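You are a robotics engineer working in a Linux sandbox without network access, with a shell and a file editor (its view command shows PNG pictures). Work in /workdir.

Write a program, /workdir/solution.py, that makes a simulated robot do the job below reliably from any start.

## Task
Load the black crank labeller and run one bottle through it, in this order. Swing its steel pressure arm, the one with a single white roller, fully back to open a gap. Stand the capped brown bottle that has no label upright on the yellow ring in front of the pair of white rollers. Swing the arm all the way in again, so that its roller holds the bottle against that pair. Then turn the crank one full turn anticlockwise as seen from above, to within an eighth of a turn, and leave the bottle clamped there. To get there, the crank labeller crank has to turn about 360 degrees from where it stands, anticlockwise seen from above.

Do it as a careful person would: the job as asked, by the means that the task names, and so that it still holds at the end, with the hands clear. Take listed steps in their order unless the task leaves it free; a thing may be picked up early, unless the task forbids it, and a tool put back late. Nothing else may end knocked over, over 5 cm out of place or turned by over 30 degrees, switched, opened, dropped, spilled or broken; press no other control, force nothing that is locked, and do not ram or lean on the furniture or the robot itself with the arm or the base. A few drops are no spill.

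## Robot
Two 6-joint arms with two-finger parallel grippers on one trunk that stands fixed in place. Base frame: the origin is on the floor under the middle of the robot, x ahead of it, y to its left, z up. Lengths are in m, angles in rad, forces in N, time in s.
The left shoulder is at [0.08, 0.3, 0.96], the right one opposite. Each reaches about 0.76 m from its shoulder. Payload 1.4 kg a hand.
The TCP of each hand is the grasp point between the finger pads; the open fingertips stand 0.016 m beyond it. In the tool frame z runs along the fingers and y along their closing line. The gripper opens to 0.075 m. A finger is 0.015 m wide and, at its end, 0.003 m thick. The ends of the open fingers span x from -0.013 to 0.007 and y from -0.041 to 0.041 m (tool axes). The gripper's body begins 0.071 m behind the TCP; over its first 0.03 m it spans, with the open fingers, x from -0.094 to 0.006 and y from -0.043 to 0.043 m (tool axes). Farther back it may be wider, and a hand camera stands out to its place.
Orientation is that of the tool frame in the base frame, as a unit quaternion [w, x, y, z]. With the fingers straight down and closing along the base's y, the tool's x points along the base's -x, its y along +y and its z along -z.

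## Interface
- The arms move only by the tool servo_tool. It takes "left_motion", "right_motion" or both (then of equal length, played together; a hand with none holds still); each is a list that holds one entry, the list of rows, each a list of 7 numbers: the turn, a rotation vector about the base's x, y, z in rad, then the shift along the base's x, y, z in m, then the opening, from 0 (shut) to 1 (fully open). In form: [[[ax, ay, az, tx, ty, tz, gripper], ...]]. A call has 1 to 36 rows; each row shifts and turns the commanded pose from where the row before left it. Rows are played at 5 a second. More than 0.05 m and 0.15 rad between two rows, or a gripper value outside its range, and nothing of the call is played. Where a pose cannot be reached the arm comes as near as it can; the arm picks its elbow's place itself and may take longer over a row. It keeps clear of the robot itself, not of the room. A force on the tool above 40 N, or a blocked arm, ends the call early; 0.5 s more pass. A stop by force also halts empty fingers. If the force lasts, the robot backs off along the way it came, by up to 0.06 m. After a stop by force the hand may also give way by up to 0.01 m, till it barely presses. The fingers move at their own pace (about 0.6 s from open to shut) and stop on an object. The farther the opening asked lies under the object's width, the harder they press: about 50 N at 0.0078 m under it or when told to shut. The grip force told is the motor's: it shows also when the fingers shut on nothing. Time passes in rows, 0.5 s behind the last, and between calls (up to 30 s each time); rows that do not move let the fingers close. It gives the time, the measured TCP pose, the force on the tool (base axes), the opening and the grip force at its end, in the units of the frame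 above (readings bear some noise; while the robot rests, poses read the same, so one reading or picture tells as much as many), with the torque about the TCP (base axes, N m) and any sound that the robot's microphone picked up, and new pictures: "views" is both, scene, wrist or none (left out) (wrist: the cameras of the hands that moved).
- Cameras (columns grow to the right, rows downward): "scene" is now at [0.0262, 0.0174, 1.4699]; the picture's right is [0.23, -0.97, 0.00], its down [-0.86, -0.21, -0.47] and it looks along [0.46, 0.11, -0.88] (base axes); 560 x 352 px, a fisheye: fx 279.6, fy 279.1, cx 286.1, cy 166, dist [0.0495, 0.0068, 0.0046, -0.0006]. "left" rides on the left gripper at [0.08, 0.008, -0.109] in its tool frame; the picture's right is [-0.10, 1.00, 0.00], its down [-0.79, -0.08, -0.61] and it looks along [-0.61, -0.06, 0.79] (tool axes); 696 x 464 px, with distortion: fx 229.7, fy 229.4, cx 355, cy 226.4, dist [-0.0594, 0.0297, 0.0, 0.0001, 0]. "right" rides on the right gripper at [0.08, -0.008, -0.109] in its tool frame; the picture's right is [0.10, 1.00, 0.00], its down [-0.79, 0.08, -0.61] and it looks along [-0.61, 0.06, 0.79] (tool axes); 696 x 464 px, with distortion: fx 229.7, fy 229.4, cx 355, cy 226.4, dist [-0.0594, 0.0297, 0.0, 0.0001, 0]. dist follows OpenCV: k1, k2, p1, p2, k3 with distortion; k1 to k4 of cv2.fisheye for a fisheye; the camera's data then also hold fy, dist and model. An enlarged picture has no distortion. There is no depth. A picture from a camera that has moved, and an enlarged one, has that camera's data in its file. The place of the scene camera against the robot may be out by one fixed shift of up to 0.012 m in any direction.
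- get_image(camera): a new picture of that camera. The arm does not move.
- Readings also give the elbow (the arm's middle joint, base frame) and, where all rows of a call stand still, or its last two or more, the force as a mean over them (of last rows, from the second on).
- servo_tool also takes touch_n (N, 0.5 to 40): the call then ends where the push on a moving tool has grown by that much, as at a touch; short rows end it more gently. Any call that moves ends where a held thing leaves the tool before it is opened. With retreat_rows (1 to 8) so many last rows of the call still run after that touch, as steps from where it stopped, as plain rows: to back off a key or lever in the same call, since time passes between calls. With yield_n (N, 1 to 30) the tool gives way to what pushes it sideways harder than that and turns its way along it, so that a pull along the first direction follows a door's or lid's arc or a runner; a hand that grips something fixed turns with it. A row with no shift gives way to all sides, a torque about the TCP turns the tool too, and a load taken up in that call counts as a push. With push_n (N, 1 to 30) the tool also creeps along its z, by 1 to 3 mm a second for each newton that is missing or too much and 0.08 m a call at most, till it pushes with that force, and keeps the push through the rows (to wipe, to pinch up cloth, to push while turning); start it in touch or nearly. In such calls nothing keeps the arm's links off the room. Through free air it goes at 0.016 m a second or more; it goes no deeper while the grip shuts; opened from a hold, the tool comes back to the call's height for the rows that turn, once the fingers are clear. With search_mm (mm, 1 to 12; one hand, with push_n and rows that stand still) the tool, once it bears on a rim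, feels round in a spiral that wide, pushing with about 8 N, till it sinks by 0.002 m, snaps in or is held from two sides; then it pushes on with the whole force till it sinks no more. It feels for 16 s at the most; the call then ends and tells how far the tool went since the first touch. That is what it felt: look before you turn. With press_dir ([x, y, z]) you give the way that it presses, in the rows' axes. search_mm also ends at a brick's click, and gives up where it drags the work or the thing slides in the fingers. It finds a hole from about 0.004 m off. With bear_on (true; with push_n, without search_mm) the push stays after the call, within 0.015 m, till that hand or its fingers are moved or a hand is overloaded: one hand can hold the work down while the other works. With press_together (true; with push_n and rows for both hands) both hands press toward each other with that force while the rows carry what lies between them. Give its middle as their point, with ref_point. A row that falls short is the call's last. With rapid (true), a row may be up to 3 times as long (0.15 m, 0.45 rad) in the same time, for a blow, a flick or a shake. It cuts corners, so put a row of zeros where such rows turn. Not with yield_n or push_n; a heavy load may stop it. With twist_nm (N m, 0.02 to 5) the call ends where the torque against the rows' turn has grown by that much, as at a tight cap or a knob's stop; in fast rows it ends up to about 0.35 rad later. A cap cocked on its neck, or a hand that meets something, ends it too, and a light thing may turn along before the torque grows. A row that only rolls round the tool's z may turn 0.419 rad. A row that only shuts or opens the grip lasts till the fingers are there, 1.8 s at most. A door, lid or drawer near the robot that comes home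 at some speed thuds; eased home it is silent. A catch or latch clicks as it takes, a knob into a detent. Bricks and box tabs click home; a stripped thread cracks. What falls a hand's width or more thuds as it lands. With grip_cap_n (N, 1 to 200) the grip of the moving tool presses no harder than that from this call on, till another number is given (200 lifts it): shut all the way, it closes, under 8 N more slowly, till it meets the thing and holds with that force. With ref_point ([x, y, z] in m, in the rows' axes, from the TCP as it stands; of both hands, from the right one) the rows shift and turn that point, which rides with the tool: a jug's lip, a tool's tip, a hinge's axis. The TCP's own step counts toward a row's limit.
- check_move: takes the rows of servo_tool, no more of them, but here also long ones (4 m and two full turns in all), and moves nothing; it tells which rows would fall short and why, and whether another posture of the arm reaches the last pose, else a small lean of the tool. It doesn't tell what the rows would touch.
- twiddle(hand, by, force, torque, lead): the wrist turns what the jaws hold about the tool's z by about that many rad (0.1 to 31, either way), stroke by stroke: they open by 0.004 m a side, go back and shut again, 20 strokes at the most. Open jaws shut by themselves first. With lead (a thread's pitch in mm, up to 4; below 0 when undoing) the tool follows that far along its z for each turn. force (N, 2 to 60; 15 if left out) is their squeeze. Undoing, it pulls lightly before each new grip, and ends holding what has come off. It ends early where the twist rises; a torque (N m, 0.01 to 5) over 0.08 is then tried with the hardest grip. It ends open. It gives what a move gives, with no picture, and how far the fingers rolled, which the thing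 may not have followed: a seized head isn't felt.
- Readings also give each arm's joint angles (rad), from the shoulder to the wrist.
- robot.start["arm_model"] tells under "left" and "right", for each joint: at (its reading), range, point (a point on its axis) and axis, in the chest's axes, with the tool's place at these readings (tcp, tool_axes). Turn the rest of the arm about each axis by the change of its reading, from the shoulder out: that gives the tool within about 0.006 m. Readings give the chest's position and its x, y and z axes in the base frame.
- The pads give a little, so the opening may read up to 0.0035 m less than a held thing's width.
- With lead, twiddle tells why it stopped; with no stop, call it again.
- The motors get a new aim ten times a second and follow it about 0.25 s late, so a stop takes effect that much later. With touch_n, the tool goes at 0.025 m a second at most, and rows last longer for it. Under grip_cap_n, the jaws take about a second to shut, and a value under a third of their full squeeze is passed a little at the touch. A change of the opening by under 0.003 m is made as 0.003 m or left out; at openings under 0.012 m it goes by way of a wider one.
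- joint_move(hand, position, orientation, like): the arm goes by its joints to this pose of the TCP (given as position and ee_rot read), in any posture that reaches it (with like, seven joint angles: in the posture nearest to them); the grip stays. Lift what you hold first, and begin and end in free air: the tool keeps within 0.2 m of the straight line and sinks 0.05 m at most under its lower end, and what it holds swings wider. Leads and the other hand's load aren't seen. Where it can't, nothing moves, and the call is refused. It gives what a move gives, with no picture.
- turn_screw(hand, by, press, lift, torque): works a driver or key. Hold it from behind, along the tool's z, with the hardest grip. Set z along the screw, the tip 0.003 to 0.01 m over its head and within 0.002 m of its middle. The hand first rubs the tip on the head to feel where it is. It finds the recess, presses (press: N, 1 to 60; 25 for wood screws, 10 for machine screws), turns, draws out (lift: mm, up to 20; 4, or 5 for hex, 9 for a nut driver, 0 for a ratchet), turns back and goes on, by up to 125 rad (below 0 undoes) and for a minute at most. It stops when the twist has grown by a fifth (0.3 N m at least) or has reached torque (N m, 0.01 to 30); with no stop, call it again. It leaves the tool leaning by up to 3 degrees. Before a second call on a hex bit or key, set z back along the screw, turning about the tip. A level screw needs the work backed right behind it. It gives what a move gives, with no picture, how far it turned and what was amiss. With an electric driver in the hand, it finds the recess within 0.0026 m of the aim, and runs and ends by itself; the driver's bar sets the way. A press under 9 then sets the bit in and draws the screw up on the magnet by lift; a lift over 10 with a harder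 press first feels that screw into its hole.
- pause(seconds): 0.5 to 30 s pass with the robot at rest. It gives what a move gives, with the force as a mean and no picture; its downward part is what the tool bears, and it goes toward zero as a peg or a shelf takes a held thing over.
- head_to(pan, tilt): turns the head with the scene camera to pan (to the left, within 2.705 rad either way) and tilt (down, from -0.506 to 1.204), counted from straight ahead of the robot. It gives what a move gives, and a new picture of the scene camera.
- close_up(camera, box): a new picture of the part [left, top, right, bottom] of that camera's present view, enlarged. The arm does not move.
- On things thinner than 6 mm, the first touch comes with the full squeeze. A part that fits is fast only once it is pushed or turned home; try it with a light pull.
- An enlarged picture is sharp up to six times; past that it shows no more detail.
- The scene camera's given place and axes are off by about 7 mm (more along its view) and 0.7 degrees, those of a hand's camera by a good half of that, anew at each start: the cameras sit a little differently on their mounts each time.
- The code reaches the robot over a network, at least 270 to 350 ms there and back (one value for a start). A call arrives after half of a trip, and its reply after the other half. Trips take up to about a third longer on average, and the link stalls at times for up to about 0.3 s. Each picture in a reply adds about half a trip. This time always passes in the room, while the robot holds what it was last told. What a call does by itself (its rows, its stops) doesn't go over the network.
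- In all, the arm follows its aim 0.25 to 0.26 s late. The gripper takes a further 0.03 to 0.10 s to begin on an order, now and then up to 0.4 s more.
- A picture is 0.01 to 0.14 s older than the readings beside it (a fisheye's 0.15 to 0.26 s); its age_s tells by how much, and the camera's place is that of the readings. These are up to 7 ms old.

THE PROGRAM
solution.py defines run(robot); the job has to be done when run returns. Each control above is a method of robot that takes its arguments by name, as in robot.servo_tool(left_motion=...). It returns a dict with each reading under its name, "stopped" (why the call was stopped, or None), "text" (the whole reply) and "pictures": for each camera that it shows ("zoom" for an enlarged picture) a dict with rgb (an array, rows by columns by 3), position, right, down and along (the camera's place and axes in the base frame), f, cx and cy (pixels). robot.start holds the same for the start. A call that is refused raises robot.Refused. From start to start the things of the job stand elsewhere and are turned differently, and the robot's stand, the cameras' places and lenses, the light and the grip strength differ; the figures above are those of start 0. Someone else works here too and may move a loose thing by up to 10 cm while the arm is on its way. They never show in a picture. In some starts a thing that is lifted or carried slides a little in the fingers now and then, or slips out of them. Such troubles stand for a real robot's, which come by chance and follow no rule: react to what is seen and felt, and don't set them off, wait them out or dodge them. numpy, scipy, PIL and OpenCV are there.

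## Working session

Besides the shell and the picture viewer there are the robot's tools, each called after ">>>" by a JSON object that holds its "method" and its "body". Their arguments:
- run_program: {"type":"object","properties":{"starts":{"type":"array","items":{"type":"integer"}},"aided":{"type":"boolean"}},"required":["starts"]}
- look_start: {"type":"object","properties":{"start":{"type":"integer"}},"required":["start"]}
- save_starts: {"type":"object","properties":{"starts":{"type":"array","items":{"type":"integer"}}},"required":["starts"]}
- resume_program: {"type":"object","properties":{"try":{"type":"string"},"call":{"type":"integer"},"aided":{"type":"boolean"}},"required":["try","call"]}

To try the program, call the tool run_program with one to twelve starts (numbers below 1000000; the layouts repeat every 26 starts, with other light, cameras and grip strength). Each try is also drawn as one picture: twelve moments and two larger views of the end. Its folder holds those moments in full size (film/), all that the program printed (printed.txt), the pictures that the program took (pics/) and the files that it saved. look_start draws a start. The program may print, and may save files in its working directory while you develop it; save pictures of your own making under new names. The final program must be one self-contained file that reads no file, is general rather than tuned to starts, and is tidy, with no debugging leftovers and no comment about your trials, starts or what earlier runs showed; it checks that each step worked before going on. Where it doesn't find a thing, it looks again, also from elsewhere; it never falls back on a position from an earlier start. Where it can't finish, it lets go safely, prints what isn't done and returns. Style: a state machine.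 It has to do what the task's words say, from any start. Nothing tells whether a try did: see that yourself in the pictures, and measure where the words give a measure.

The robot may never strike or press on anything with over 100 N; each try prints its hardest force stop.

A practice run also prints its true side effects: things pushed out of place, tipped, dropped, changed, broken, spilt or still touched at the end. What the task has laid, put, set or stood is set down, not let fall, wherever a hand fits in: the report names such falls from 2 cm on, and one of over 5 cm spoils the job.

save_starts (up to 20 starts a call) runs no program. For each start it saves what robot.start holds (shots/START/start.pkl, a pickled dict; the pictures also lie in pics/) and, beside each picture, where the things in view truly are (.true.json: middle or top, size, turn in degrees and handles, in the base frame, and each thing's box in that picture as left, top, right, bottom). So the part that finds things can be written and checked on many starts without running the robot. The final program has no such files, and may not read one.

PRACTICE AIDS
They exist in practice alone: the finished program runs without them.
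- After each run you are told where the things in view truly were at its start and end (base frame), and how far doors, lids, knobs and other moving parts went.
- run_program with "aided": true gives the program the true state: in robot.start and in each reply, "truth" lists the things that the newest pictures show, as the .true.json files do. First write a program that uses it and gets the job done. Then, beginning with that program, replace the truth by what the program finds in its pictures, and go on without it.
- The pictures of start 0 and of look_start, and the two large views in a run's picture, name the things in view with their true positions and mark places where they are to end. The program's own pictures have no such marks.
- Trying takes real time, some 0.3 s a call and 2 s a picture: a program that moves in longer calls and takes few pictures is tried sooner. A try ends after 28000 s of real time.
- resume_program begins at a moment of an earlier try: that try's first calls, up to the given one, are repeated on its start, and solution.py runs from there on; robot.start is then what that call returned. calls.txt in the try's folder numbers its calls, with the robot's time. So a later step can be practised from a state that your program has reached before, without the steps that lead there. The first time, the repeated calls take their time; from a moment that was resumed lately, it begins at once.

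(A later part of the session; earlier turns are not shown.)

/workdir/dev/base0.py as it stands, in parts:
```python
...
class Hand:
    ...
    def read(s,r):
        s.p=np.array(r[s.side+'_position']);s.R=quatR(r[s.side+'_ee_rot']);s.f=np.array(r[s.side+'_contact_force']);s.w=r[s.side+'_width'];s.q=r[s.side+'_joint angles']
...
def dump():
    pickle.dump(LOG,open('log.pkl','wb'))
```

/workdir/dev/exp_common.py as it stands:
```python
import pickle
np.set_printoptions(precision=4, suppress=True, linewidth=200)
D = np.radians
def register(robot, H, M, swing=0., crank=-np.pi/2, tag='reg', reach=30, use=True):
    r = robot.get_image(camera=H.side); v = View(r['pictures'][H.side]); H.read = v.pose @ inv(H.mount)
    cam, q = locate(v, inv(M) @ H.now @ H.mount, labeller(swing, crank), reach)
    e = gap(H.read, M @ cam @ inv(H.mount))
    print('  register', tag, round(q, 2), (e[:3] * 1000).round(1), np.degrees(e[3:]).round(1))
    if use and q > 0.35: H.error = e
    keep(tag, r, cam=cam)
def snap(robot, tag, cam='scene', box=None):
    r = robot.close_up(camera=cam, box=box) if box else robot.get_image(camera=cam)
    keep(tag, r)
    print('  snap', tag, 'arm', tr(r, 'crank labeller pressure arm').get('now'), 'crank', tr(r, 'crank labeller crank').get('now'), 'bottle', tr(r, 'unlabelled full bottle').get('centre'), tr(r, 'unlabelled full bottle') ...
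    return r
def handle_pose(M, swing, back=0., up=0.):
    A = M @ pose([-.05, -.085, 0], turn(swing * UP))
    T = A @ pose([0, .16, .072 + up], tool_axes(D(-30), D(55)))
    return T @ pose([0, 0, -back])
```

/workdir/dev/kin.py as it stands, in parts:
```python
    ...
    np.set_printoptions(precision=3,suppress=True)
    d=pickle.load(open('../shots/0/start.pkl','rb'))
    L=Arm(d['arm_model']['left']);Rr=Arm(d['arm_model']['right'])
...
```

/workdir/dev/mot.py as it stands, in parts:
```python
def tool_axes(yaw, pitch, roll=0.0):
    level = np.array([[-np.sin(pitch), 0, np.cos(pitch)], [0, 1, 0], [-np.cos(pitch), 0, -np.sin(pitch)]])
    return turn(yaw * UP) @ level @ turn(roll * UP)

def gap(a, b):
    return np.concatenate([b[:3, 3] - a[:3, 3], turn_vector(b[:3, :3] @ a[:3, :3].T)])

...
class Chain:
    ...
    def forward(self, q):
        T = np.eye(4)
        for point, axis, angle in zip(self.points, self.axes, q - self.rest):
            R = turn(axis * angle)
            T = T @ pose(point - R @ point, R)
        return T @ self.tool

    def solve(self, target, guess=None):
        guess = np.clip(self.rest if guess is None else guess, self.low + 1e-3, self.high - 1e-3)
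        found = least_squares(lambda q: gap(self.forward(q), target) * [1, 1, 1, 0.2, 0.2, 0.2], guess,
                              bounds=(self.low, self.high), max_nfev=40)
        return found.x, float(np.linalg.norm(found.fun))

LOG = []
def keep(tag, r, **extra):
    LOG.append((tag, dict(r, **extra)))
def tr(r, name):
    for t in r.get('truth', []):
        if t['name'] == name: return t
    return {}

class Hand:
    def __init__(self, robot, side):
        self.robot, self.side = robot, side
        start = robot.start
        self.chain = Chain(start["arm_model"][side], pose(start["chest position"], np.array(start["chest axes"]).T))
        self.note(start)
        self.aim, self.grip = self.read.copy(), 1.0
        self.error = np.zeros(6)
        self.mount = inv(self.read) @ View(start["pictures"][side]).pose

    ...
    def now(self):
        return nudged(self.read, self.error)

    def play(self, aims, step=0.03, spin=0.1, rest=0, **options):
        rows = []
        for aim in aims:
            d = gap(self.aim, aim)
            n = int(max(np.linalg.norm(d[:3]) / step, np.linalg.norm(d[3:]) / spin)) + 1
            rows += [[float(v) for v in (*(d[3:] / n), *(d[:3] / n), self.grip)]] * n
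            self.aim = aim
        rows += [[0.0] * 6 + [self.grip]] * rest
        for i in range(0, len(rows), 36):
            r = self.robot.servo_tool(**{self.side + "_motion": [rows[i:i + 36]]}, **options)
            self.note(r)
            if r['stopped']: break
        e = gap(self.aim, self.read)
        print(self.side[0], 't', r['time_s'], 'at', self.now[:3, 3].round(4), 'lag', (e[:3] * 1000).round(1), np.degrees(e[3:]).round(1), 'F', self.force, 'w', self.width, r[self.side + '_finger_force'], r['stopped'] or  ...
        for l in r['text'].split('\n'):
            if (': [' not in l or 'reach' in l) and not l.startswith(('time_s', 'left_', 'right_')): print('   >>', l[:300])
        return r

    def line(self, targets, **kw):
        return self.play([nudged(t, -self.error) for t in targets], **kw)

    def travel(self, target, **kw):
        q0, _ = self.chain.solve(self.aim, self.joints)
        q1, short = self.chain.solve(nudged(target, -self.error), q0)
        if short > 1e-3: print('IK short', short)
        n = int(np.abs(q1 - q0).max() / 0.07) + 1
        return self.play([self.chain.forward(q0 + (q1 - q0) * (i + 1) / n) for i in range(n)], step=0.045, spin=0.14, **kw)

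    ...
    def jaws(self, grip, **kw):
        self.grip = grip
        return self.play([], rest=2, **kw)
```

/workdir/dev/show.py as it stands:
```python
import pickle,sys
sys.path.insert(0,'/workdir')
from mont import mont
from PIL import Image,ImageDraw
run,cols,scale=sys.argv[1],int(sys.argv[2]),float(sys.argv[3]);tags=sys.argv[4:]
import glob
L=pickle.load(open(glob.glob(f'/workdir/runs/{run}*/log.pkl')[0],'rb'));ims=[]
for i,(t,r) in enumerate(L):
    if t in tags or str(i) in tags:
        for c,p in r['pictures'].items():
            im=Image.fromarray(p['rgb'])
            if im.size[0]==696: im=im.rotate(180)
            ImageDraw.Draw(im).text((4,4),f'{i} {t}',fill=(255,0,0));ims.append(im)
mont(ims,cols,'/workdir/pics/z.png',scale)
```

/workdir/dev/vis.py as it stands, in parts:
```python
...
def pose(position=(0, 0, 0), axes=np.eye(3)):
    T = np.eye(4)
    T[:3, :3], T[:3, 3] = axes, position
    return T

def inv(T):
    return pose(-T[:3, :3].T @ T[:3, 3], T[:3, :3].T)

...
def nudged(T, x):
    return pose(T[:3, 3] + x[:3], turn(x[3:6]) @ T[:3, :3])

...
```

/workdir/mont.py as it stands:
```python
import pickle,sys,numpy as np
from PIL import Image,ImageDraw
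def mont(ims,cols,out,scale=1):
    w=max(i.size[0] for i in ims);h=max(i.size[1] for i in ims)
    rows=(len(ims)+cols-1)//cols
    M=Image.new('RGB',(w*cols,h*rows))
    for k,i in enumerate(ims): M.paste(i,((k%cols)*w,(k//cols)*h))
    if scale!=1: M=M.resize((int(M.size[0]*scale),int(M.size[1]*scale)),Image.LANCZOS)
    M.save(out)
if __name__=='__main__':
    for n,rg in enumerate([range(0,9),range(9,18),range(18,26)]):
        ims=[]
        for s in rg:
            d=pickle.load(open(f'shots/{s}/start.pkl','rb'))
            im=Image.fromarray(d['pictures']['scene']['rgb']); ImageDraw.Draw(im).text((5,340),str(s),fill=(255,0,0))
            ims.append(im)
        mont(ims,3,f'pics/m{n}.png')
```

View /workdir/pics/z.png

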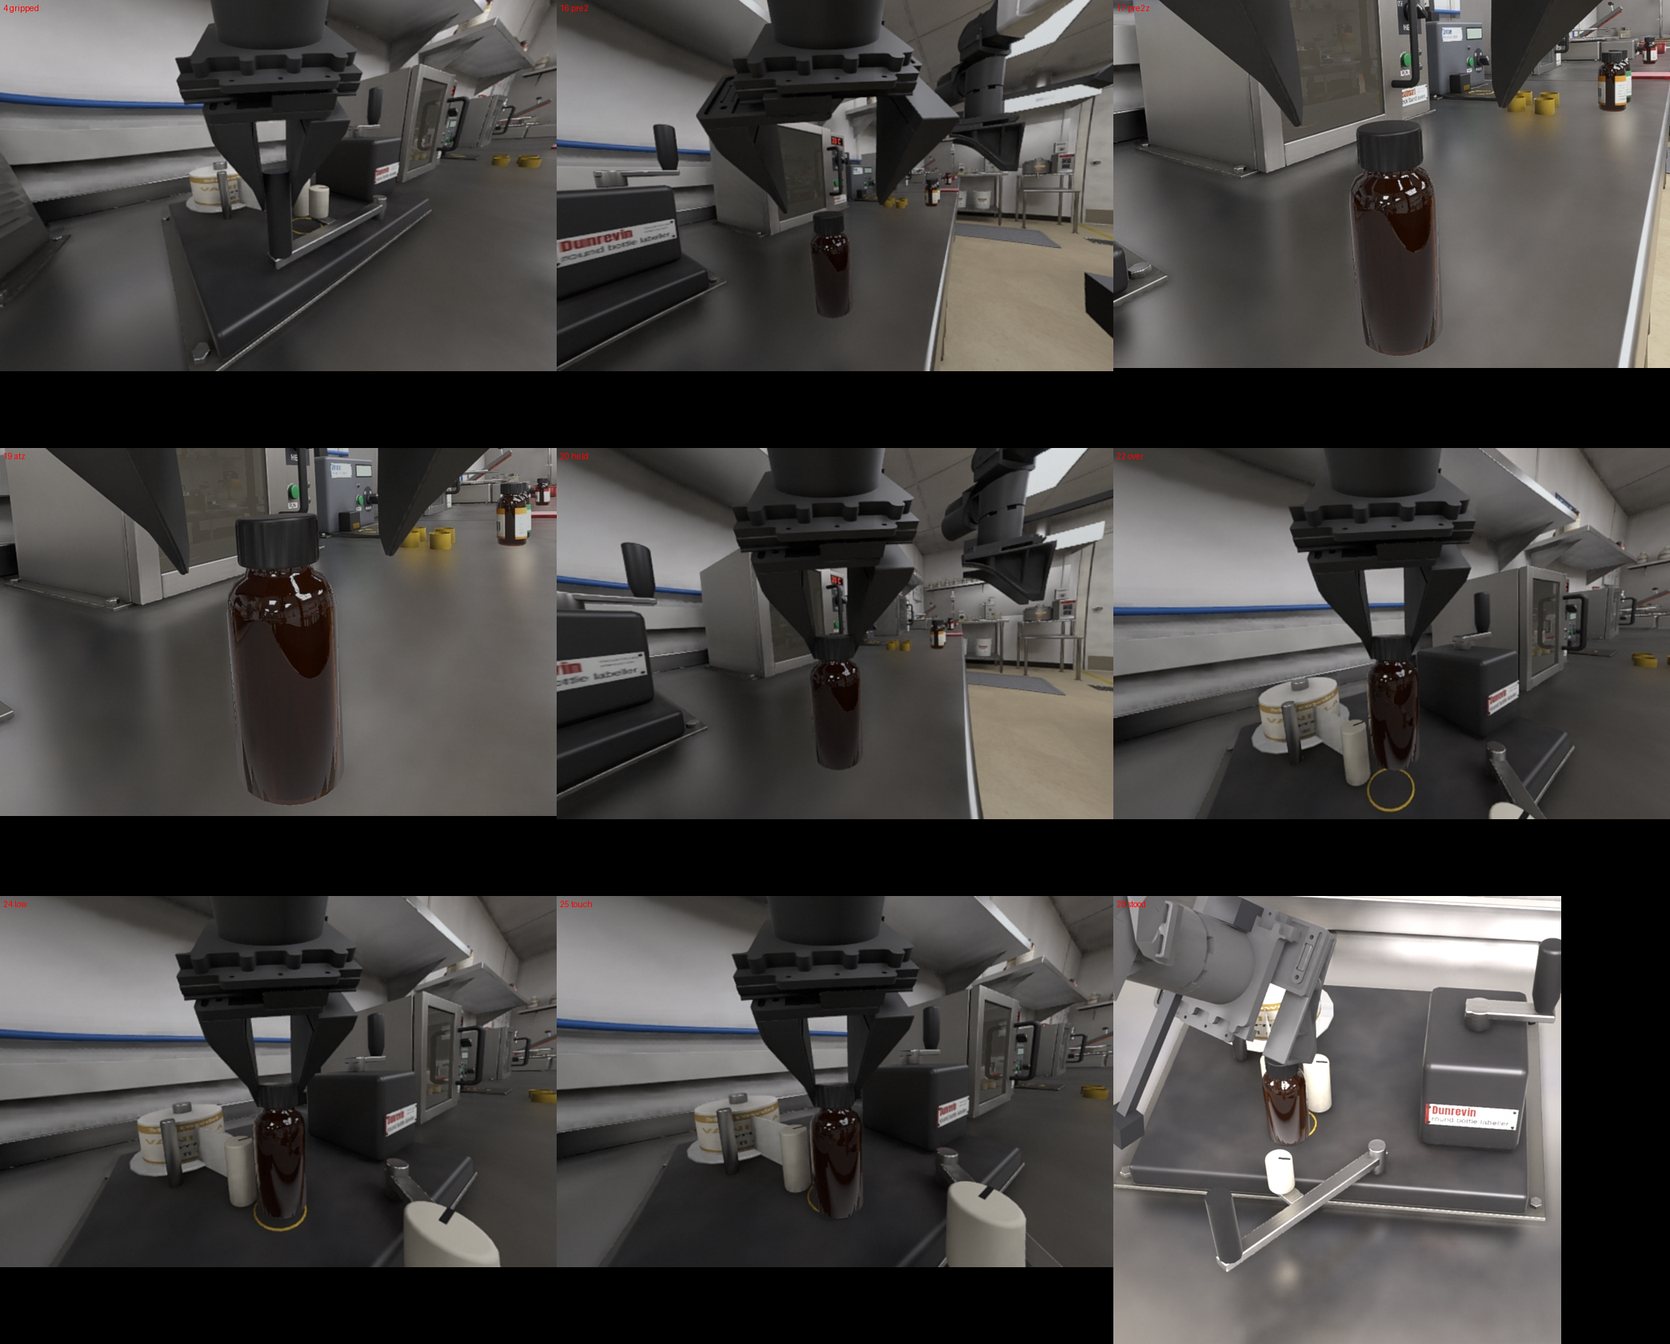

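```bash
cd /workdir/dev; tail -5 ../runs/008_start0/calls.txt
python3 - <<'E'
import pickle,numpy as np
d=pickle.load(open('../shots/0/start.pkl','rb'))
s={k:(v.tolist() if hasattr(v,'tolist') else v) for k,v in d.items() if k not in('pictures','text')}
s['pictures']={c:{k:(v.tolist() if hasattr(v,'tolist') else v) for k,v in p.items() if k!='rgb'} for c,p in d['pictures'].items()}
open('start0_embed.py','w').write('\nS0='+repr(s)+"\nfor p in S0['pictures'].values(): p['rgb']=np.zeros((8,8,3),np.uint8)\n")
E
cat > e3.py <<'E'
def run(robot):
    try: go(robot)
    finally: pickle.dump(LOG, open('log.pkl', 'wb'))
def crank_pose(M, phi, yaw, pitch, back=0., up=0.):
    p = np.array([.04 + .055 * np.cos(D(phi)), -.165 + .055 * np.sin(D(phi)), .17 + up])
    return M @ pose(p, tool_axes(D(yaw), D(pitch))) @ pose([0, 0, -back])
def paddle_pose(M, phi, yaw, side=0., back=0., pitch=8):
    p = np.array([.04 + .055 * np.cos(D(phi)), -.165 + .055 * np.sin(D(phi)), .165])
    return M @ pose(p, tool_axes(D(yaw), D(pitch), D(90))) @ pose([-.0186 - side, 0, -back])
def cr(r): return tr(r, 'crank labeller crank').get('now')
def go(robot):
    print(list(robot.start))
    robot.start = S0
    R = Hand(robot, 'right')
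    M = pose([.62, .16, .93])
    print(paddle_pose(M,0,0))
    R.travel(M @ pose([-.27, -.46, .22], tool_axes(D(10), D(55))))
    R.travel(M @ pose([-.10, -.27, .21], tool_axes(D(20), D(30))), rest=1)
    register(robot, R, M, D(2.6))
    R.grip = .75
    R.line([crank_pose(M, -90, 5, 14, .04)], rest=1); register(robot, R, M, D(2.6))
    R.line([crank_pose(M, -90, 5, 14)], step=.015, rest=1); register(robot, R, M, D(2.6), use=False)
    R.jaws(0.); snap(robot, 'cg', box=[260, 80, 420, 240])
    for a in (-75, -60, -45, -30):
        R.line([crank_pose(M, x, 5 + (x + 90) * .6, 14 - (x + 90) * .06) for x in np.linspace(a - 15, a, 4)[1:]], rest=2); snap(robot, 'c', 'right')
    r = snap(robot, 'cg', box=[260, 80, 420, 240])
    R.jaws(.75); r = snap(robot, 'c', 'right'); phi = cr(r) - 90
    R.line([crank_pose(M, -30, 41, 10.4, .06)], step=.02); R.grip = 0.
    R.travel(paddle_pose(M, phi, 0, .02, .06), rest=1); register(robot, R, M, D(2.6), D(phi), tag='pad', use=False)
    R.line([paddle_pose(M, phi, 0, .02)], step=.02, rest=1); register(robot, R, M, D(2.6), D(phi), tag='pad', use=False)
    R.line([paddle_pose(M, phi, 0)], step=.01, rest=1)
    last = phi
    for a in (-15, 5, 25, 45, 65, 85):
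        R.line([paddle_pose(M, x, max(0, (x + 20) * .48)) for x in np.linspace(last, a, 5)[1:]], rest=2); last = a; snap(robot, 'p', 'right')
        if a in (25, 85): snap(robot, 'pg', box=[260, 80, 420, 240])
    R.line([paddle_pose(M, 85, 50, .03), paddle_pose(M, 85, 50, .03, .07)], step=.02); r = snap(robot, 'p', 'right'); phi = cr(r) - 90
    R.grip = .75
    R.travel(crank_pose(M, phi, 10, 12, .05), rest=1); register(robot, R, M, D(2.6), D(phi), tag='g2')
    R.line([crank_pose(M, phi, 10, 12)], step=.015, rest=1); register(robot, R, M, D(2.6), D(phi), tag='g2', use=False)
    R.jaws(0.)
    for a in np.arange(20, 121, 20):
        R.line([crank_pose(M, phi + x, 10 + min(x, 40) * .7, 12 + x * .05) for x in np.linspace(a - 20, a, 5)[1:]], rest=2); snap(robot, 'g', 'right')
    R.jaws(.75); snap(robot, 'g', 'right')
    R.line([crank_pose(M, phi + 120, 38, 18, .06)]); snap(robot, 'end', box=[200, 80, 400, 240])
E
cat vis.py mot.py model.py exp_common.py start0_embed.py e3.py > ../solution.py
```

```text
87 115.5 s servo_tool
88 115.9 s get_image
89 118.3 s servo_tool
90 118.6 s get_image
91 119.9 s close_up
```

>>> {"method": "resume_program", "body": {"try": "008_start0", "call": 91, "aided": true}}

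```text
start 0: the program ran to its end; ended at 203 s after 63 calls; force stops 0; side effects: none; picture: runs/009_start0/film.png
truly, at the start (base frame, m): crank labeller pressure arm middle [0.571, 0.183, 0.965], turned to 50.0 degrees (shut 0.0, open 50.0); unlabelled full bottle middle [0.414, -0.119, 0.945], turned 46.0 degrees; labeller cradle top [0.62, 0.16, 0.93], turned -90.0 degrees; crank labeller crank middle [0.66, -0.043, 1.067], turned to 0.0 degrees (shut 0.0, open 360.0); open amber bottle middle [0.4, 0.43, 0.945], turned 0.0 degrees; bottle cap middle [0.4, -0.7, 0.986], turned 0.0 degrees; ginger syrup bottle middle [0.4, -0.7, 0.945], turned 0.0 degrees; crank labeller pressure roller middle [0.598, 0.16, 0.97], turned to -0.0 degrees (shut 0.0, open 360.0); unshrunk neck band middle [0.49, -0.64, 0.912], turned 0.0 degrees; bottle cap middle [0.4, -0.78, 0.986], turned 0.0 degrees; mint syrup bottle middle [0.4, -0.78, 0.945], turned 0.0 degrees; crank labeller left drive roller middle [0.648, 0.18, 0.958], turned to 0.0 degrees (shut 0.0, open 360.0); unshrunk neck band middle [0.539, -0.647, 0.912], turned 0.0 degrees; unshrunk neck band middle [0.498, -0.704, 0.912], turned 0.0 degrees; crank labeller right drive roller middle [0.648, 0.14, 0.958], turned to 0.0 degrees (shut 0.0, open 360.0); bottle cap middle [0.414, -0.119, 0.986], turned 46.0 degrees
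truly, at the end (base frame, m): crank labeller pressure arm middle [0.566, 0.183, 0.965], turned to 47.5 degrees (shut 0.0, open 50.0); unlabelled full bottle middle [0.624, 0.16, 0.976], turned 10.0 degrees; labeller cradle top [0.62, 0.16, 0.93], turned -90.0 degrees; crank labeller crank middle [0.696, -0.015, 1.067], turned to 75.3 degrees (shut 0.0, open 360.0); bottle cap middle [0.624, 0.16, 1.016], turned 10.0 degrees; crank labeller right drive roller middle [0.648, 0.14, 0.958], turned to 100.2 degrees (shut 0.0, open 360.0); crank labeller pressure roller middle [0.594, 0.161, 0.97], turned to 119.4 degrees (shut 0.0, open 360.0); open amber bottle middle [0.4, 0.43, 0.945], turned 0.0 degrees; crank labeller left drive roller middle [0.648, 0.18, 0.958], turned to 100.2 degrees (shut 0.0, open 360.0); crank labeller label reel middle [0.775, 0.21, 0.966], turned to 21.5 degrees (shut 0.0, open 360.0); shrink oven door middle [0.658, -0.355, 1.039], turned to 0.0 degrees (shut 0.0, open 120.0); air rinser power switch middle [0.717, 0.515, 1.03], turned to 0.0 degrees (shut 0.0, open 90.0)
truly, parts that move: crank labeller pressure arm turns from 0 (shut) to 50 (open) degrees: 50 at the start, -0 to 50 on the way, 47.5 at the end; crank labeller crank turns from 0 (shut) to 360 (open) degrees: 0 at the start, 0 to 75.3 on the way, 75.3 at the end; crank labeller pressure roller turns from 0 (shut) to 360 (open) degrees: -0 at the start, -0.7 to 119.6 on the way, 119.4 at the end; crank labeller left drive roller turns from 0 (shut) to 360 (open) degrees: 0 at the start, -2.6 to 100.2 on the way, 100.2 at the end; crank labeller right drive roller turns from 0 (shut) to 360 (open) degrees: 0 at the start, -4.9 to 100.2 on the way, 100.2 at the end; crank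 labeller label reel turns from 0 (shut) to 360 (open) degrees: 0 at the start, 0 to 21.5 on the way, 21.5 at the end; air rinser power switch turns from 0 (shut) to 90 (open) degrees: 0 at the start, 0 to 0 on the way, 0 at the end; shrink oven door turns from 0 (shut) to 120 (open) degrees: 0 at the start, 0 to 0 on the way, 0 at the end
 >> stops so far: 1
  snap p arm 47.5 crank 73.9 bottle [0.624, 0.16, 0.976] 0
r t 181.7 at [ 0.7255 -0.0048  1.15  ] lag [60.8 23.9 39.6] [  9.2 -19.3   1.6] F [3.2 4.  4.2] w 0.056 0.0 
   >> stops so far: 1
  register g2 0.75 [-6.9  0.3  3. ] [-0.2 -1.5  2. ]
r t 183.3 at [ 0.7271 -0.006   1.1483] lag [14.3 14.3 48.3] [  7.4 -19.4   2.3] F [-4.2  0.1  3.4] w 0.056 0.0 
   >> right hand out of reach, approached as far as the arm can: row 1 (row 1: the arm is stretched; short by 0.007 m and 0.0 rad)
   >> stops so far: 1
  register g2 0.76 [-6.1  0.7  4.3] [-0.1 -1.6  2. ]
r t 185.6 at [ 0.727  -0.0061  1.1478] lag [14.2 14.2 47.8] [  7.4 -19.2   2.3] F [-4.5  0.2  3.7] w 0.0 39.0 
   >> stops so far: 1
r t 186.8 at [ 0.7263 -0.0011  1.1485] lag [11.5  0.2 48.5] [  9.4 -18.8  -7.7] F [-4.8  0.2  3. ] w 0.0 38.2 
   >> right hand out of reach, approached as far as the arm can: row 2 (row 2: the arm is stretched; short by 0.005 m and 0.052 rad)
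   >> stops so far: 1
  snap g arm 47.5 crank 75.3 bottle [0.624, 0.16, 0.976] 0
r t 189.4 at [0.7205 0.0174 1.1486] lag [10.2  0.1 48.6] [ 12.6 -17.9  -7.5] F [-0.9  2.9  3.2] w 0.0 38.9 
   >> stops so far: 1
  snap g arm 47.5 crank 75.3 bottle [0.624, 0.16, 0.976] 0
r t 190.9 at [0.7205 0.0174 1.1486] lag [ 20.9 -15.7  48.6] [ 13.2 -18.6  -7.5] F [0.1 2.7 3.5] w 0.0 38.6 
   >> right hand out of reach, approached as far as the arm can: row 1 (row 1: the arm is stretched; short by 0.005 m and 0.0 rad)
   >> stops so far: 1
  snap g arm 47.5 crank 75.3 bottle [0.624, 0.16, 0.976] 0
r t 193.5 at [0.7135 0.0162 1.1506] lag [ 29.3 -28.2  50.6] [ 13.2 -20.6  -8.4] F [6.5 2.5 3.8] w 0.0 38.3 
   >> stops so far: 1
  snap g arm 47.5 crank 75.3 bottle [0.624, 0.16, 0.976] 0
r t 196.0 at [0.7007 0.0162 1.1474] lag [ 34.9 -33.5  47.4] [ 11.9 -20.7  -9.4] F [9.6 2.5 4.4] w 0.0 38.6 
   >> stops so far: 1
  snap g arm 47.5 crank 75.3 bottle [0.624, 0.16, 0.976] 0
r t 198.6 at [0.6795 0.0209 1.1222] lag [ 32.7 -27.5  22.2] [  9.8 -17.1  -8.6] F [8.  3.8 4.1] w 0.0 39.3 
   >> stops so far: 1
  snap g arm 47.5 crank 75.3 bottle [0.624, 0.16, 0.976] 0
r t 200.7 at [0.6794 0.0209 1.1219] lag [ 32.6 -27.5  21.9] [  9.8 -17.1  -8.7] F [7.8 4.  2.7] w 0.056 0.1 
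   >> stops so far: 1
  snap g arm 47.5 crank 75.3 bottle [0.624, 0.16, 0.976] 0
r t 202.7 at [ 0.6342 -0.0115  1.1201] lag [ 32.4 -24.8   1.5] [  7.9 -14.   -8.6] F [8.3 3.5 2. ] w 0.056 0.1 
   >> stops so far: 1
  snap end arm 47.5 crank 75.3 bottle [0.624, 0.16, 0.976] 0
```

```bash
cd /workdir; grep -v "stops so far" runs/009_start0/printed.txt | cut -c1-260 | sed -n 6,52p; python3 dev/show.py 009 3 0.8 cg pad pg g2
```

```text
r t 122.7 at [ 0.3492 -0.3025  1.1443] lag [-0.8 -2.5 -5.7] [-0.3  1.  -0.1] F [-2.3 -0.8 -5.3] w 0.075 0.0 
r t 126.0 at [ 0.5175 -0.1139  1.1426] lag [-2.5 -3.9  2.6] [-0.  -0.   0.3] F [-2.5 -1.9 -0.8] w 0.075 0.0 
  register reg 0.46 [-6.1 -2.2  3.3] [ 0.5 -0.3  0.6]
r t 129.2 at [ 0.6182 -0.0677  1.1108] lag [-3.1 -4.3  1.1] [-0.2  0.8  0.2] F [-4.8 -3.  -2.6] w 0.056 0.0 
  register reg 0.52 [-4.9 -1.6  1.7] [-0.2 -0.4  1. ]
r t 131.6 at [ 0.6575 -0.0601  1.1039] lag [-2.5 -0.1  3.9] [ 0.1 -0.7  0.1] F [-7.7 -4.2 -3.6] w 0.056 0.1 
  register reg 0.51 [-6.5  0.7  2. ] [-0.3 -0.4  2. ]
r t 133.8 at [ 0.6582 -0.0619  1.1038] lag [-1.8 -1.9  3.8] [-0.2 -0.3 -0.1] F [-6.5 -2.2  0.9] w 0.0232 49.9 
  snap cg arm 47.4 crank 0.2 bottle [0.624, 0.16, 0.976] 0
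r t 136.2 at [ 0.6675 -0.0604  1.1036] lag [-6.8 -2.3  3.6] [-0.4  0.8 -0.4] F [-8.9 -4.1  0.5] w 0.0232 49.5 
  snap c arm 47.2 crank 9.1 bottle [0.624, 0.16, 0.976] 0
r t 138.6 at [ 0.6769 -0.0558  1.1031] lag [-10.6  -3.2   3.1] [-1.1  1.5  0.7] F [-12.8  -5.7  -0.1] w 0.0232 49.9 
  snap c arm 47.6 crank 19.2 bottle [0.624, 0.16, 0.976] 0
r t 140.9 at [ 0.6861 -0.0502  1.1031] lag [-12.8  -6.3   3.1] [-1.9  2.2  1.5] F [-15.6  -6.7   0.5] w 0.0232 50.1 
  snap c arm 47.4 crank 29.2 bottle [0.624, 0.16, 0.976] 0
r t 143.2 at [ 0.6962 -0.0413  1.1027] lag [-11.5  -8.8   2.7] [-1.5  1.8 -0.1] F [-7.1 -4.   1.9] w 0.023 49.7 
  snap c arm 47.5 crank 43.3 bottle [0.624, 0.16, 0.976] 0
  snap cg arm 47.5 crank 43.3 bottle [0.624, 0.16, 0.976] 0
r t 145.6 at [ 0.7039 -0.0366  1.1033] lag [-3.8 -4.1  3.3] [-0.6 -0.2 -1.1] F [-3.2 -2.1  0.8] w 0.056 0.0 
  snap c arm 47.6 crank 43.4 bottle [0.624, 0.16, 0.976] 0
r t 147.8 at [ 0.6631 -0.0719  1.1044] lag [-0.  -0.7 -6.4] [-0.5  0.5 -1.6] F [9.9 3.2 3.2] w 0.056 0.1 
r t 153.8 at [ 0.6391 -0.0849  1.0952] lag [ 0.7 -1.4 -8.1] [-0.6  2.3  0.3] F [5.6 2.5 1.2] w 0.0 36.1 
  register pad 0.55 [-5.2 -2.8 -0. ] [-0.5 -0.5  0.9]
r t 156.3 at [ 0.6944 -0.0842  1.0992] lag [-3.4 -0.7  4.2] [0.5 1.  0.1] F [-6.7 -2.2 -2.1] w 0.0 36.0 
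  register pad 0.63 [-5.7 -0.9  0.8] [ 0.3 -0.1  0.9]
r t 158.4 at [ 0.6952 -0.0665  1.1006] lag [-2.6 -3.   5.6] [0.2 0.9 0.4] F [ 0.3 -0.5 -0.3] w 0.0 36.0 
r t 160.4 at [ 0.7152 -0.054   1.1006] lag [  1.3 -16.2   5.6] [ 0.1  1.1 -2.3] F [-7.2 -4.5 -1.7] w 0.0 35.8 
  snap p arm 47.5 crank 52.5 bottle [0.624, 0.16, 0.976] 0
r t 163.0 at [ 0.7247 -0.0409  1.1008] lag [  6.  -22.5   5.8] [ 0.   0.7 -3.7] F [-6.6 -4.7 -1.3] w 0.0 36.4 
  snap p arm 47.2 crank 64.7 bottle [0.624, 0.16, 0.976] 0
r t 165.5 at [ 0.728 -0.032  1.101] lag [ 11.3 -33.    6. ] [ 0.   0.6 -5.4] F [-7.  -5.5 -1.1] w 0.0 36.4 
  snap p arm 47.5 crank 70.6 bottle [0.624, 0.16, 0.976] 0
  snap pg arm 47.5 crank 71.0 bottle [0.624, 0.16, 0.976] 0
r t 168.5 at [ 0.7292 -0.0253  1.1014] lag [ 20.6 -43.3   6.4] [-0.3 -0.2 -7.6] F [-5.4 -6.1 -1.8] w 0.0 36.2 
  snap p arm 47.5 crank 74.2 bottle [0.624, 0.16, 0.976] 0
r t 171.1 at [ 0.7276 -0.0217  1.1018] lag [ 32.2 -52.5   6.8] [ -0.8  -0.6 -10.7] F [-2.  -5.7 -1.6] w 0.0 35.5 
  snap p arm 47.5 crank 75.3 bottle [0.624, 0.16, 0.976] 0
r t 174.1 at [ 0.7288 -0.0259  1.1037] lag [ 49.6 -63.9   8.7] [ -0.6  -1.9 -16. ] F [ 3.   1.6 -0.9] w 0.0 36.2 stopped in row 6 (right hand): the arm was blocked (hand on something outside); the commanded pose is now the measured one
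   >> stopped in row 6 (right hand): the arm was blocked (hand on something outside); the commanded pose is now the measured one
  snap p arm 47.5 crank 73.9 bottle [0.624, 0.16, 0.976] 0
  snap pg arm 47.5 crank 73.9 bottle [0.624, 0.16, 0.976] 0
r t 176.1 at [ 0.7276 -0.0276  1.1028] lag [70.1  6.9 -1.9] [ -0.8  -1.3 -15. ] F [-4.6 -1.1  0. ] w 0.0 36.6 
   >> right hand out of reach, approached as far as the arm can: row 1 (row 1: the arm is stretched; short by 0.012 m and 0.0 rad)
  snap p arm 47.5 crank 73.9 bottle [0.624, 0.16, 0.976] 0
r t 181.7 at [ 0.7255 -0.0048  1.15  ] lag [60.8 23.9 39.6] [  9.2 -19.3   1.6] F [3.2 4.  4.2] w 0.056 0.0 
  register g2 0.75 [-6.9  0.3  3. ] [-0.2 -1.5  2. ]
r t 183.3 at [ 0.7271 -0.006   1.1483] lag [14.3 14.3 48.3] [  7.4 -19.4   2.3] F [-4.2  0.1  3.4] w 0.056 0.0 
```

View /workdir/pics/z.png

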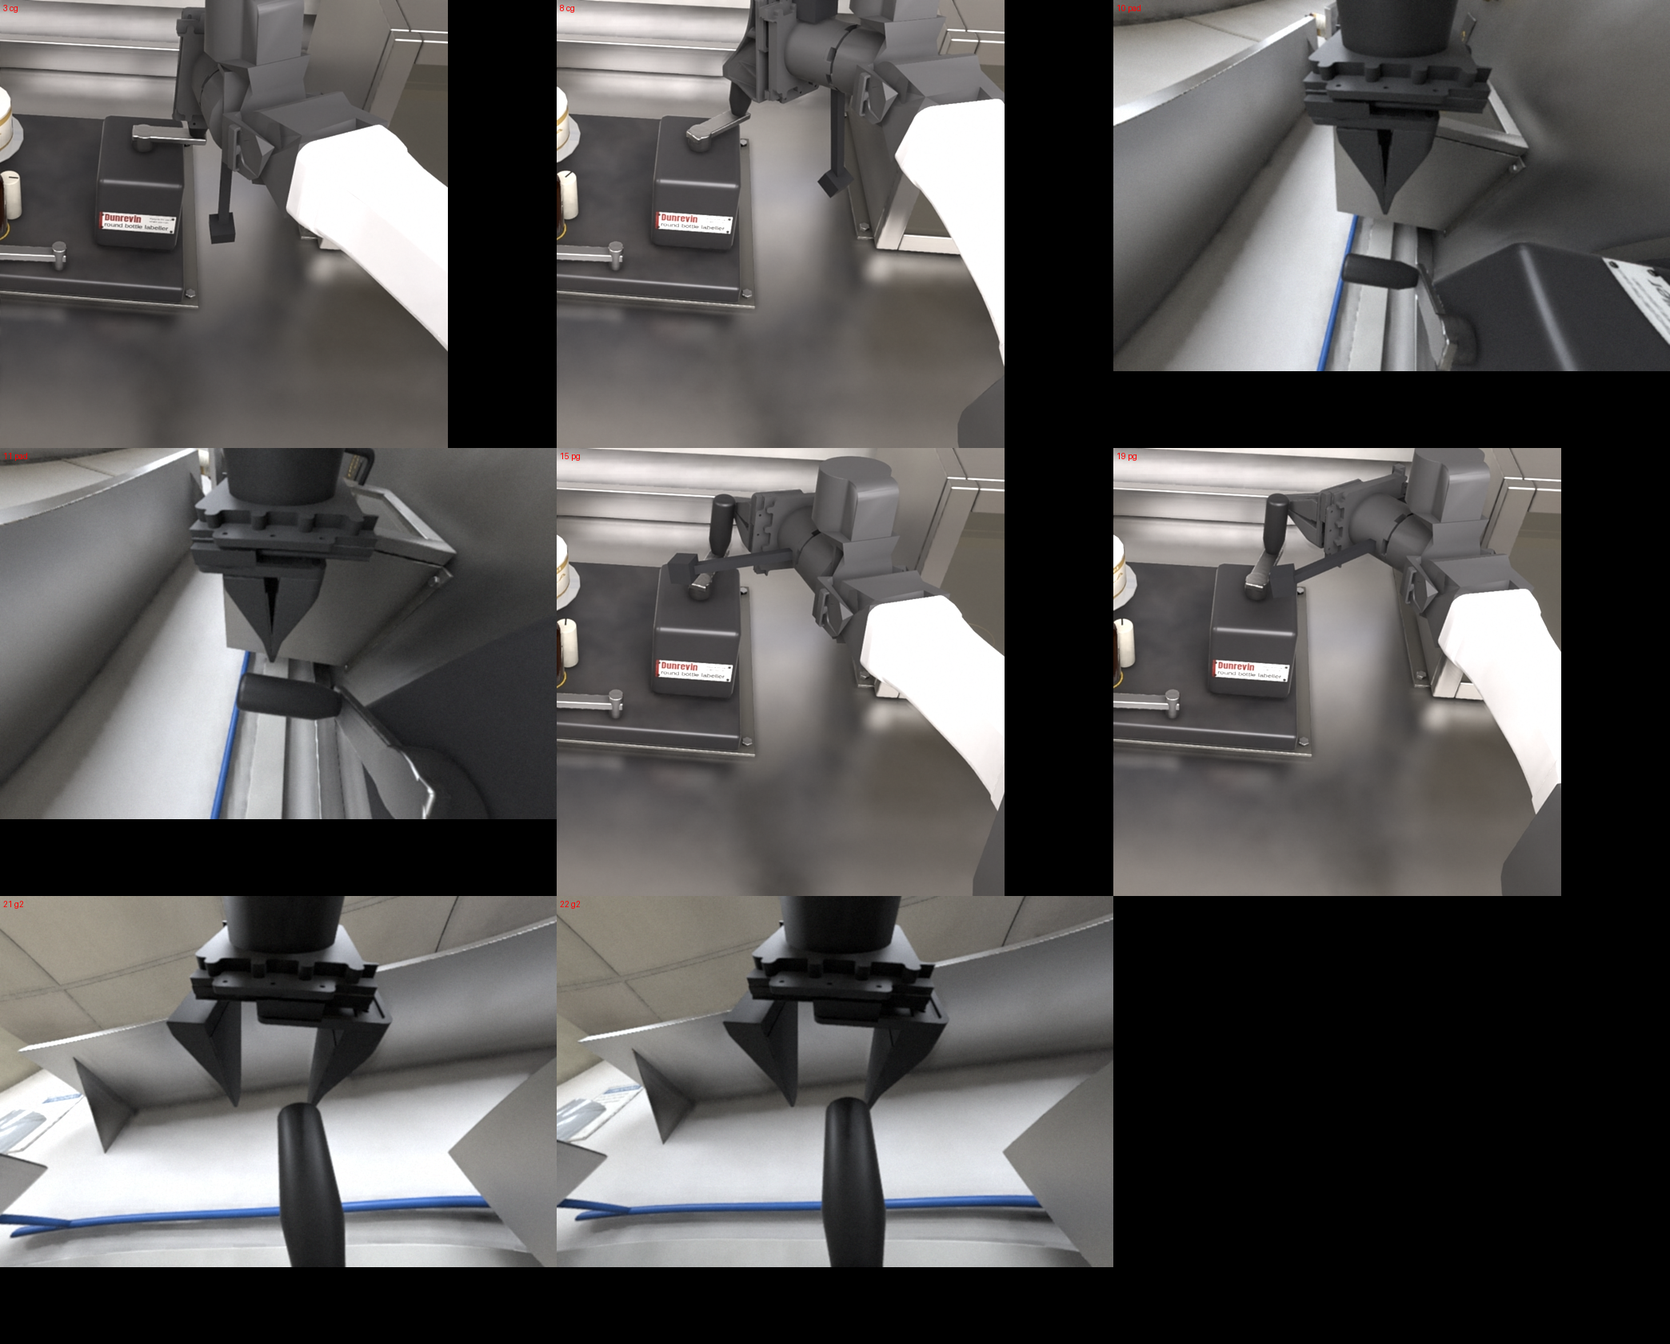

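```bash
cd /workdir/dev
python3 - <<'E'
s=open('mot.py').read()
s=s.replace('''    def solve(self''','''    def jacobian(self, q):
        T = self.forward(q)
        return np.array([gap(T, self.forward(q + d)) for d in 1e-5 * np.eye(len(q))]).T / 1e-5

    def solve(self''')
s=s.replace("            if r['stopped']: break\n","            if r['stopped'] or 'out of reach' in r['text']:\n                self.aim = self.read.copy(); break\n        STEPS.append((self.side, self.aim.copy(), {k: v for k, v in r.items() if k not in ('pictures', 'text')}))\n")
s=s.replace("LOG = []","LOG = []\nSTEPS = []")
s=s.replace("'F', self.force,","'F', self.force, 'M', r[self.side + '_moment'],")
s=s.replace("not l.startswith(('time_s',","not l.startswith(('stops so', 'time_s',")
s+='''
    def leaning(self, target, force):
        q, short = self.chain.solve(nudged(target, -self.error), self.joints)
        if short > 1e-3: print('IK short', short)
        q = q + self.chain.jacobian(q)[:3].T @ force / STIFFNESS
        return self.chain.forward(np.clip(q, self.chain.low, self.chain.high))
STIFFNESS = np.array([90., 80, 80, 12, 12, 10])
'''
open('mot.py','w').write(s)
E
cat > e4.py <<'E'
def run(robot):
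    try: go(robot)
    finally:
        pickle.dump(LOG, open('log.pkl', 'wb')); pickle.dump(STEPS, open('steps.pkl', 'wb'))
def crank_pose(M, phi, yaw, pitch, back=0., up=0.):
    p = np.array([.04 + .055 * np.cos(D(phi)), -.165 + .055 * np.sin(D(phi)), .168 + up])
    return M @ pose(p, tool_axes(D(yaw), D(pitch))) @ pose([0, 0, -back])
def paddle_pose(M, phi, yaw, side=0., back=0., pitch=8):
    p = np.array([.04 + .055 * np.cos(D(phi)), -.165 + .055 * np.sin(D(phi)), .165])
    return M @ pose(p, tool_axes(D(yaw), D(pitch), D(90))) @ pose([-.0186 - side, 0, -back])
def cr(r): return tr(r, 'crank labeller crank').get('now')
def stroke(robot, R, M, path, phi, end, paddle=False):
    for k in range(20):
        grid = np.arange(phi - 20, phi + 60, 1.)
        if paddle:
            T = inv(M) @ R.now
            cost = [abs((np.array([.04 + .055 * np.cos(D(a)), -.165 + .055 * np.sin(D(a)), T[2, 3]]) - T[:3, 3]) @ T[:3, 0] - .0186) for a in grid]
        else: cost = [np.linalg.norm((path(a)[:3, 3] - R.now[:3, 3])[:2]) for a in grid]
        phi = grid[int(np.argmin(cost))]
        t = lambda a: np.array([-np.sin(D(a)), np.cos(D(a)), 0])
        F = max(-R.force @ t(phi), 0)
        print('    phi', phi, 'true', (cr(R.reply) or 0) - 90, 'F', round(F, 1))
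        if phi > end - 3: break
        nxt = min(phi + 18, end + 3)
        R.play([R.leaning(path(a), F * t(a)) for a in np.linspace(phi, nxt, 4)[1:]], rest=2, views='wrist' if k % 3 == 0 else 'none')
        if R.reply['pictures']: keep('st', R.reply)
    R.line([path(phi)], step=.015)
    return phi
def go(robot):
    robot.start = S0
    R = Hand(robot, 'right')
    M = pose([.62, .16, .93])
    R.travel(M @ pose([-.27, -.46, .22], tool_axes(D(10), D(55))))
    R.travel(M @ pose([-.10, -.27, .21], tool_axes(D(20), D(30))), rest=1)
    register(robot, R, M, D(2.6))
    R.grip = .75
    R.line([crank_pose(M, -90, 5, 14, .04)], rest=1); register(robot, R, M, D(2.6))
    R.line([crank_pose(M, -90, 5, 14)], step=.015, rest=1)
    R.jaws(0.)
    phi = stroke(robot, R, M, lambda x: crank_pose(M, x, 5 + (x + 90) * .5, 14 - (x + 90) * .09), -90, -25)
    R.jaws(.75); r = snap(robot, 'c', 'right'); phi = cr(r) - 90
    R.line([crank_pose(M, phi, 37, 8, .06)], step=.02); R.grip = 0.
    R.travel(paddle_pose(M, phi, 5, .02, .06), rest=1); register(robot, R, M, D(2.6), D(phi), tag='pad', use=False)
    R.line([paddle_pose(M, phi, 5, .02, .004), paddle_pose(M, phi, 5, 0, .004)], step=.02, rest=2)
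    path = lambda x: paddle_pose(M, x, 5 + (x + 25) * .39, 0, .004 - (x + 25) * .0001)
    phi = stroke(robot, R, M, path, phi, 72, True)
    snap(robot, 'pg', box=[260, 80, 420, 240])
    R.line([path(phi) @ pose([-.015, 0, 0]), path(phi) @ pose([-.015, 0, -.07])], step=.02); r = snap(robot, 'p', 'right'); phi = cr(r) - 90
    R.grip = .75
    for end, y0, y1, p0, p1 in ((135, 26, 26, 10, 18), (200, -2, 55, 18, 22), (270, -2, 45, 20, 14)):
        f0 = phi
        path = lambda x, back=0: crank_pose(M, x, y0 + (x - f0) / (end - f0) * (y1 - y0), p0 + (x - f0) / (end - f0) * (p1 - p0), back)
        R.travel(path(phi, .04), rest=1); register(robot, R, M, D(2.6), D(phi), tag='g2', use=False)
        R.line([path(phi)], step=.015, rest=1)
        R.jaws(0.); snap(robot, 'gg', box=[260, 80, 420, 240])
        phi = stroke(robot, R, M, path, phi, end)
        snap(robot, 'gg', box=[260, 80, 420, 240])
        R.jaws(.75); r = snap(robot, 'g', 'right'); R.line([path(phi, .04)]); phi = cr(r) - 90
    R.line([path(phi, .1)]); snap(robot, 'end', box=[200, 80, 400, 240])
E
cat vis.py mot.py model.py exp_common.py start0_embed.py e4.py > ../solution.py
```

```text
(no output)
```

>>> {"method": "resume_program", "body": {"try": "008_start0", "call": 91, "aided": true}}

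```text
start 0: the program ran to its end; ended at 258 s after 81 calls; force stops 0; side effects: none; picture: runs/010_start0/film.png
truly, at the start (base frame, m): crank labeller pressure arm middle [0.571, 0.183, 0.965], turned to 50.0 degrees (shut 0.0, open 50.0); unlabelled full bottle middle [0.414, -0.119, 0.945], turned 46.0 degrees; labeller cradle top [0.62, 0.16, 0.93], turned -90.0 degrees; crank labeller crank middle [0.66, -0.043, 1.067], turned to 0.0 degrees (shut 0.0, open 360.0); open amber bottle middle [0.4, 0.43, 0.945], turned 0.0 degrees; bottle cap middle [0.4, -0.7, 0.986], turned 0.0 degrees; ginger syrup bottle middle [0.4, -0.7, 0.945], turned 0.0 degrees; crank labeller pressure roller middle [0.598, 0.16, 0.97], turned to -0.0 degrees (shut 0.0, open 360.0); unshrunk neck band middle [0.49, -0.64, 0.912], turned 0.0 degrees; bottle cap middle [0.4, -0.78, 0.986], turned 0.0 degrees; mint syrup bottle middle [0.4, -0.78, 0.945], turned 0.0 degrees; crank labeller left drive roller middle [0.648, 0.18, 0.958], turned to 0.0 degrees (shut 0.0, open 360.0); unshrunk neck band middle [0.539, -0.647, 0.912], turned 0.0 degrees; unshrunk neck band middle [0.498, -0.704, 0.912], turned 0.0 degrees; crank labeller right drive roller middle [0.648, 0.14, 0.958], turned to 0.0 degrees (shut 0.0, open 360.0); bottle cap middle [0.414, -0.119, 0.986], turned 46.0 degrees
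truly, at the end (base frame, m): crank labeller pressure arm middle [0.566, 0.183, 0.965], turned to 47.5 degrees (shut 0.0, open 50.0); unlabelled full bottle middle [0.624, 0.16, 0.976], turned -99.0 degrees; labeller cradle top [0.62, 0.16, 0.93], turned -90.0 degrees; crank labeller crank middle [0.645, 0.029, 1.067], turned to 203.5 degrees (shut 0.0, open 360.0); bottle cap middle [0.624, 0.16, 1.016], turned -99.0 degrees; crank labeller pressure roller middle [0.594, 0.161, 0.97], turned to 314.5 degrees (shut 0.0, open 360.0); crank labeller right drive roller middle [0.648, 0.14, 0.958], turned to 277.5 degrees (shut 0.0, open 360.0); crank labeller left drive roller middle [0.648, 0.18, 0.958], turned to 277.6 degrees (shut 0.0, open 360.0); open amber bottle middle [0.4, 0.43, 0.945], turned 0.0 degrees; crank labeller label reel middle [0.775, 0.21, 0.966], turned to 63.5 degrees (shut 0.0, open 360.0); air rinser power switch middle [0.717, 0.515, 1.03], turned to 0.0 degrees (shut 0.0, open 90.0); air rinser rinse button middle [0.727, 0.515, 0.96], slid to -0.0 (shut 0.0, open 0.004); shrink oven door middle [0.658, -0.355, 1.039], turned to 0.0 degrees (shut 0.0, open 120.0)
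truly, parts that move: crank labeller pressure arm turns from 0 (shut) to 50 (open) degrees: 50 at the start, 47.3 to 50 on the way, 47.5 at the end; crank labeller crank turns from 0 (shut) to 360 (open) degrees: 0 at the start, 0 to 219.4 on the way, 203.5 at the end; crank labeller pressure roller turns from 0 (shut) to 360 (open) degrees: -0 at the start, -0 to 332.1 on the way, 314.5 at the end; crank labeller left drive roller turns from 0 (shut) to 360 (open) degrees: 0 at the start, -2 to 292.3 on the way, 277.6 at the end; crank labeller right drive roller turns from 0 (shut) to 360 (open) degrees: 0 at the start, -4.6 to 292.5 on the way, 277.5 at the end; shrink oven door turns from 0 (shut) to 120 (open) degrees: 0 at the start, 0 to 0 on the way, 0 at the end; air rinser power switch turns from 0 (shut) to 90 (open) degrees: 0 at the start, 0 to 0 on the way, 0 at the end; crank labeller label reel turns from 0 (shut) to 360 (open) degrees: 0 at the start, 0 to 63.5 on the way, 63.5 at the end
0.   0.4] M [-0.01, -0.01, -0.07] w 0.0565 0.1 
  snap g arm 47.6 crank 211.7 bottle [0.624, 0.16, 0.976] 0
r t 231.6 at [ 0.617  -0.0438  1.0966] lag [0. 0. 0.] [0. 0. 0.] F [-0.7  0.2  0.5] M [-0.01, -0.06, -0.05] w 0.0565 0.1 
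   >> right hand out of reach, approached as far as the arm can: row 1 (row 1: the arm is stretched; short by 0.018 m and 0.07 rad)
IK short 0.007687355524488762
r t 236.8 at [0.59   0.0384 1.1045] lag [-0.6 -1.8 -4.6] [0.2 0.6 0.8] F [-2.  -2.4 -1.8] M [0.0, -0.01, 0.03] w 0.0565 0.1 
  register g2 0.37 [-6.  -4.2  1.9] [-0.1  0.2  1.6]
r t 238.7 at [0.5941 0.0397 1.1093] lag [0. 0. 0.] [0. 0. 0.] F [-5.5 -3.2 -0.2] M [0.04, -0.05, 0.05] w 0.0565 0.0 
   >> right hand out of reach, approached as far as the arm can: row 1 (row 1: the arm is stretched; short by 0.008 m and 0.0 rad)
r t 240.3 at [0.594  0.0392 1.1093] lag [-0.1 -0.5  0. ] [-0.2  0.  -0.3] F [-1.7 -0.9  0. ] M [0.04, -0.06, 0.08] w 0.0 36.9 
  snap gg arm 47.5 crank 203.5 bottle [0.624, 0.16, 0.976] 0
    phi 146.7 true 113.5 F 0
r t 242.8 at [0.6082 0.0117 1.0837] lag [  1.2   2.2 -14.3] [-0.7  1.2 -0.8] F [5.6 5.5 3.2] M [0.02, 0.04, -0.04] w 0.0 36.8 
    phi 161.7 true 113.5 F 7.0
r t 245.1 at [ 0.6183 -0.0458  1.0782] lag [  2.2   1.3 -15.9] [-1.   1.3 -0.8] F [4.9 3.1 2.1] M [0.03, 0.07, -0.04] w 0.0 37.0 
    phi 220.7 true 113.5 F 0
r t 247.5 at [ 0.6302 -0.0523  1.0941] lag [-1.3 -0.3 -3.9] [-0.6  0.  -0.5] F [-6.  -2.4 -2.3] M [0.03, -0.01, -0.06] w 0.0 37.3 
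    phi 237.7 true 113.5 F 3.8
r t 249.4 at [ 0.6572 -0.0732  1.0984] lag [-1.  -0.4 -3. ] [-0.5  0.  -0.8] F [-6.2 -1.3 -1.3] M [0.03, 0.01, -0.03] w 0.0 37.3 
    phi 267.7 true 113.5 F 6.1
r t 250.8 at [ 0.6577 -0.0599  1.0955] lag [-0.1  0.1 -2.5] [-0.4 -0.3 -0.6] F [-7.4 -1.9 -3.5] M [0.01, -0.04, -0.08] w 0.0 37.3 
  snap gg arm 47.5 crank 203.5 bottle [0.624, 0.16, 0.976] 0
r t 253.3 at [ 0.6574 -0.0596  1.0959] lag [-0.4  0.4 -2.1] [-0.4 -0.3 -0.8] F [ 0.1  0.1 -0.2] M [0.0, -0.04, 0.03] w 0.0563 0.1 
  snap g arm 47.5 crank 203.5 bottle [0.624, 0.16, 0.976] 0
r t 255.1 at [ 0.6334 -0.0847  1.0919] lag [  3.3   2.3 -15.8] [-1.1  1.2 -1. ] F [ 0.1  1.2 -0.3] M [0.01, 0.04, -0.1] w 0.0563 0.1 
r t 257.7 at [0.5505 0.0469 1.1242] lag [0. 0. 0.] [0. 0. 0.] F [0.5 1.  0.5] M [-0.03, 0.02, 0.09] w 0.0563 0.0 
   >> right hand out of reach, approached as far as the arm can: row 9 (row 9: the arm is stretched; short by 0.01 m and 0.052 rad)
  snap end arm 47.5 crank 203.5 bottle [0.624, 0.16, 0.976] 0
```

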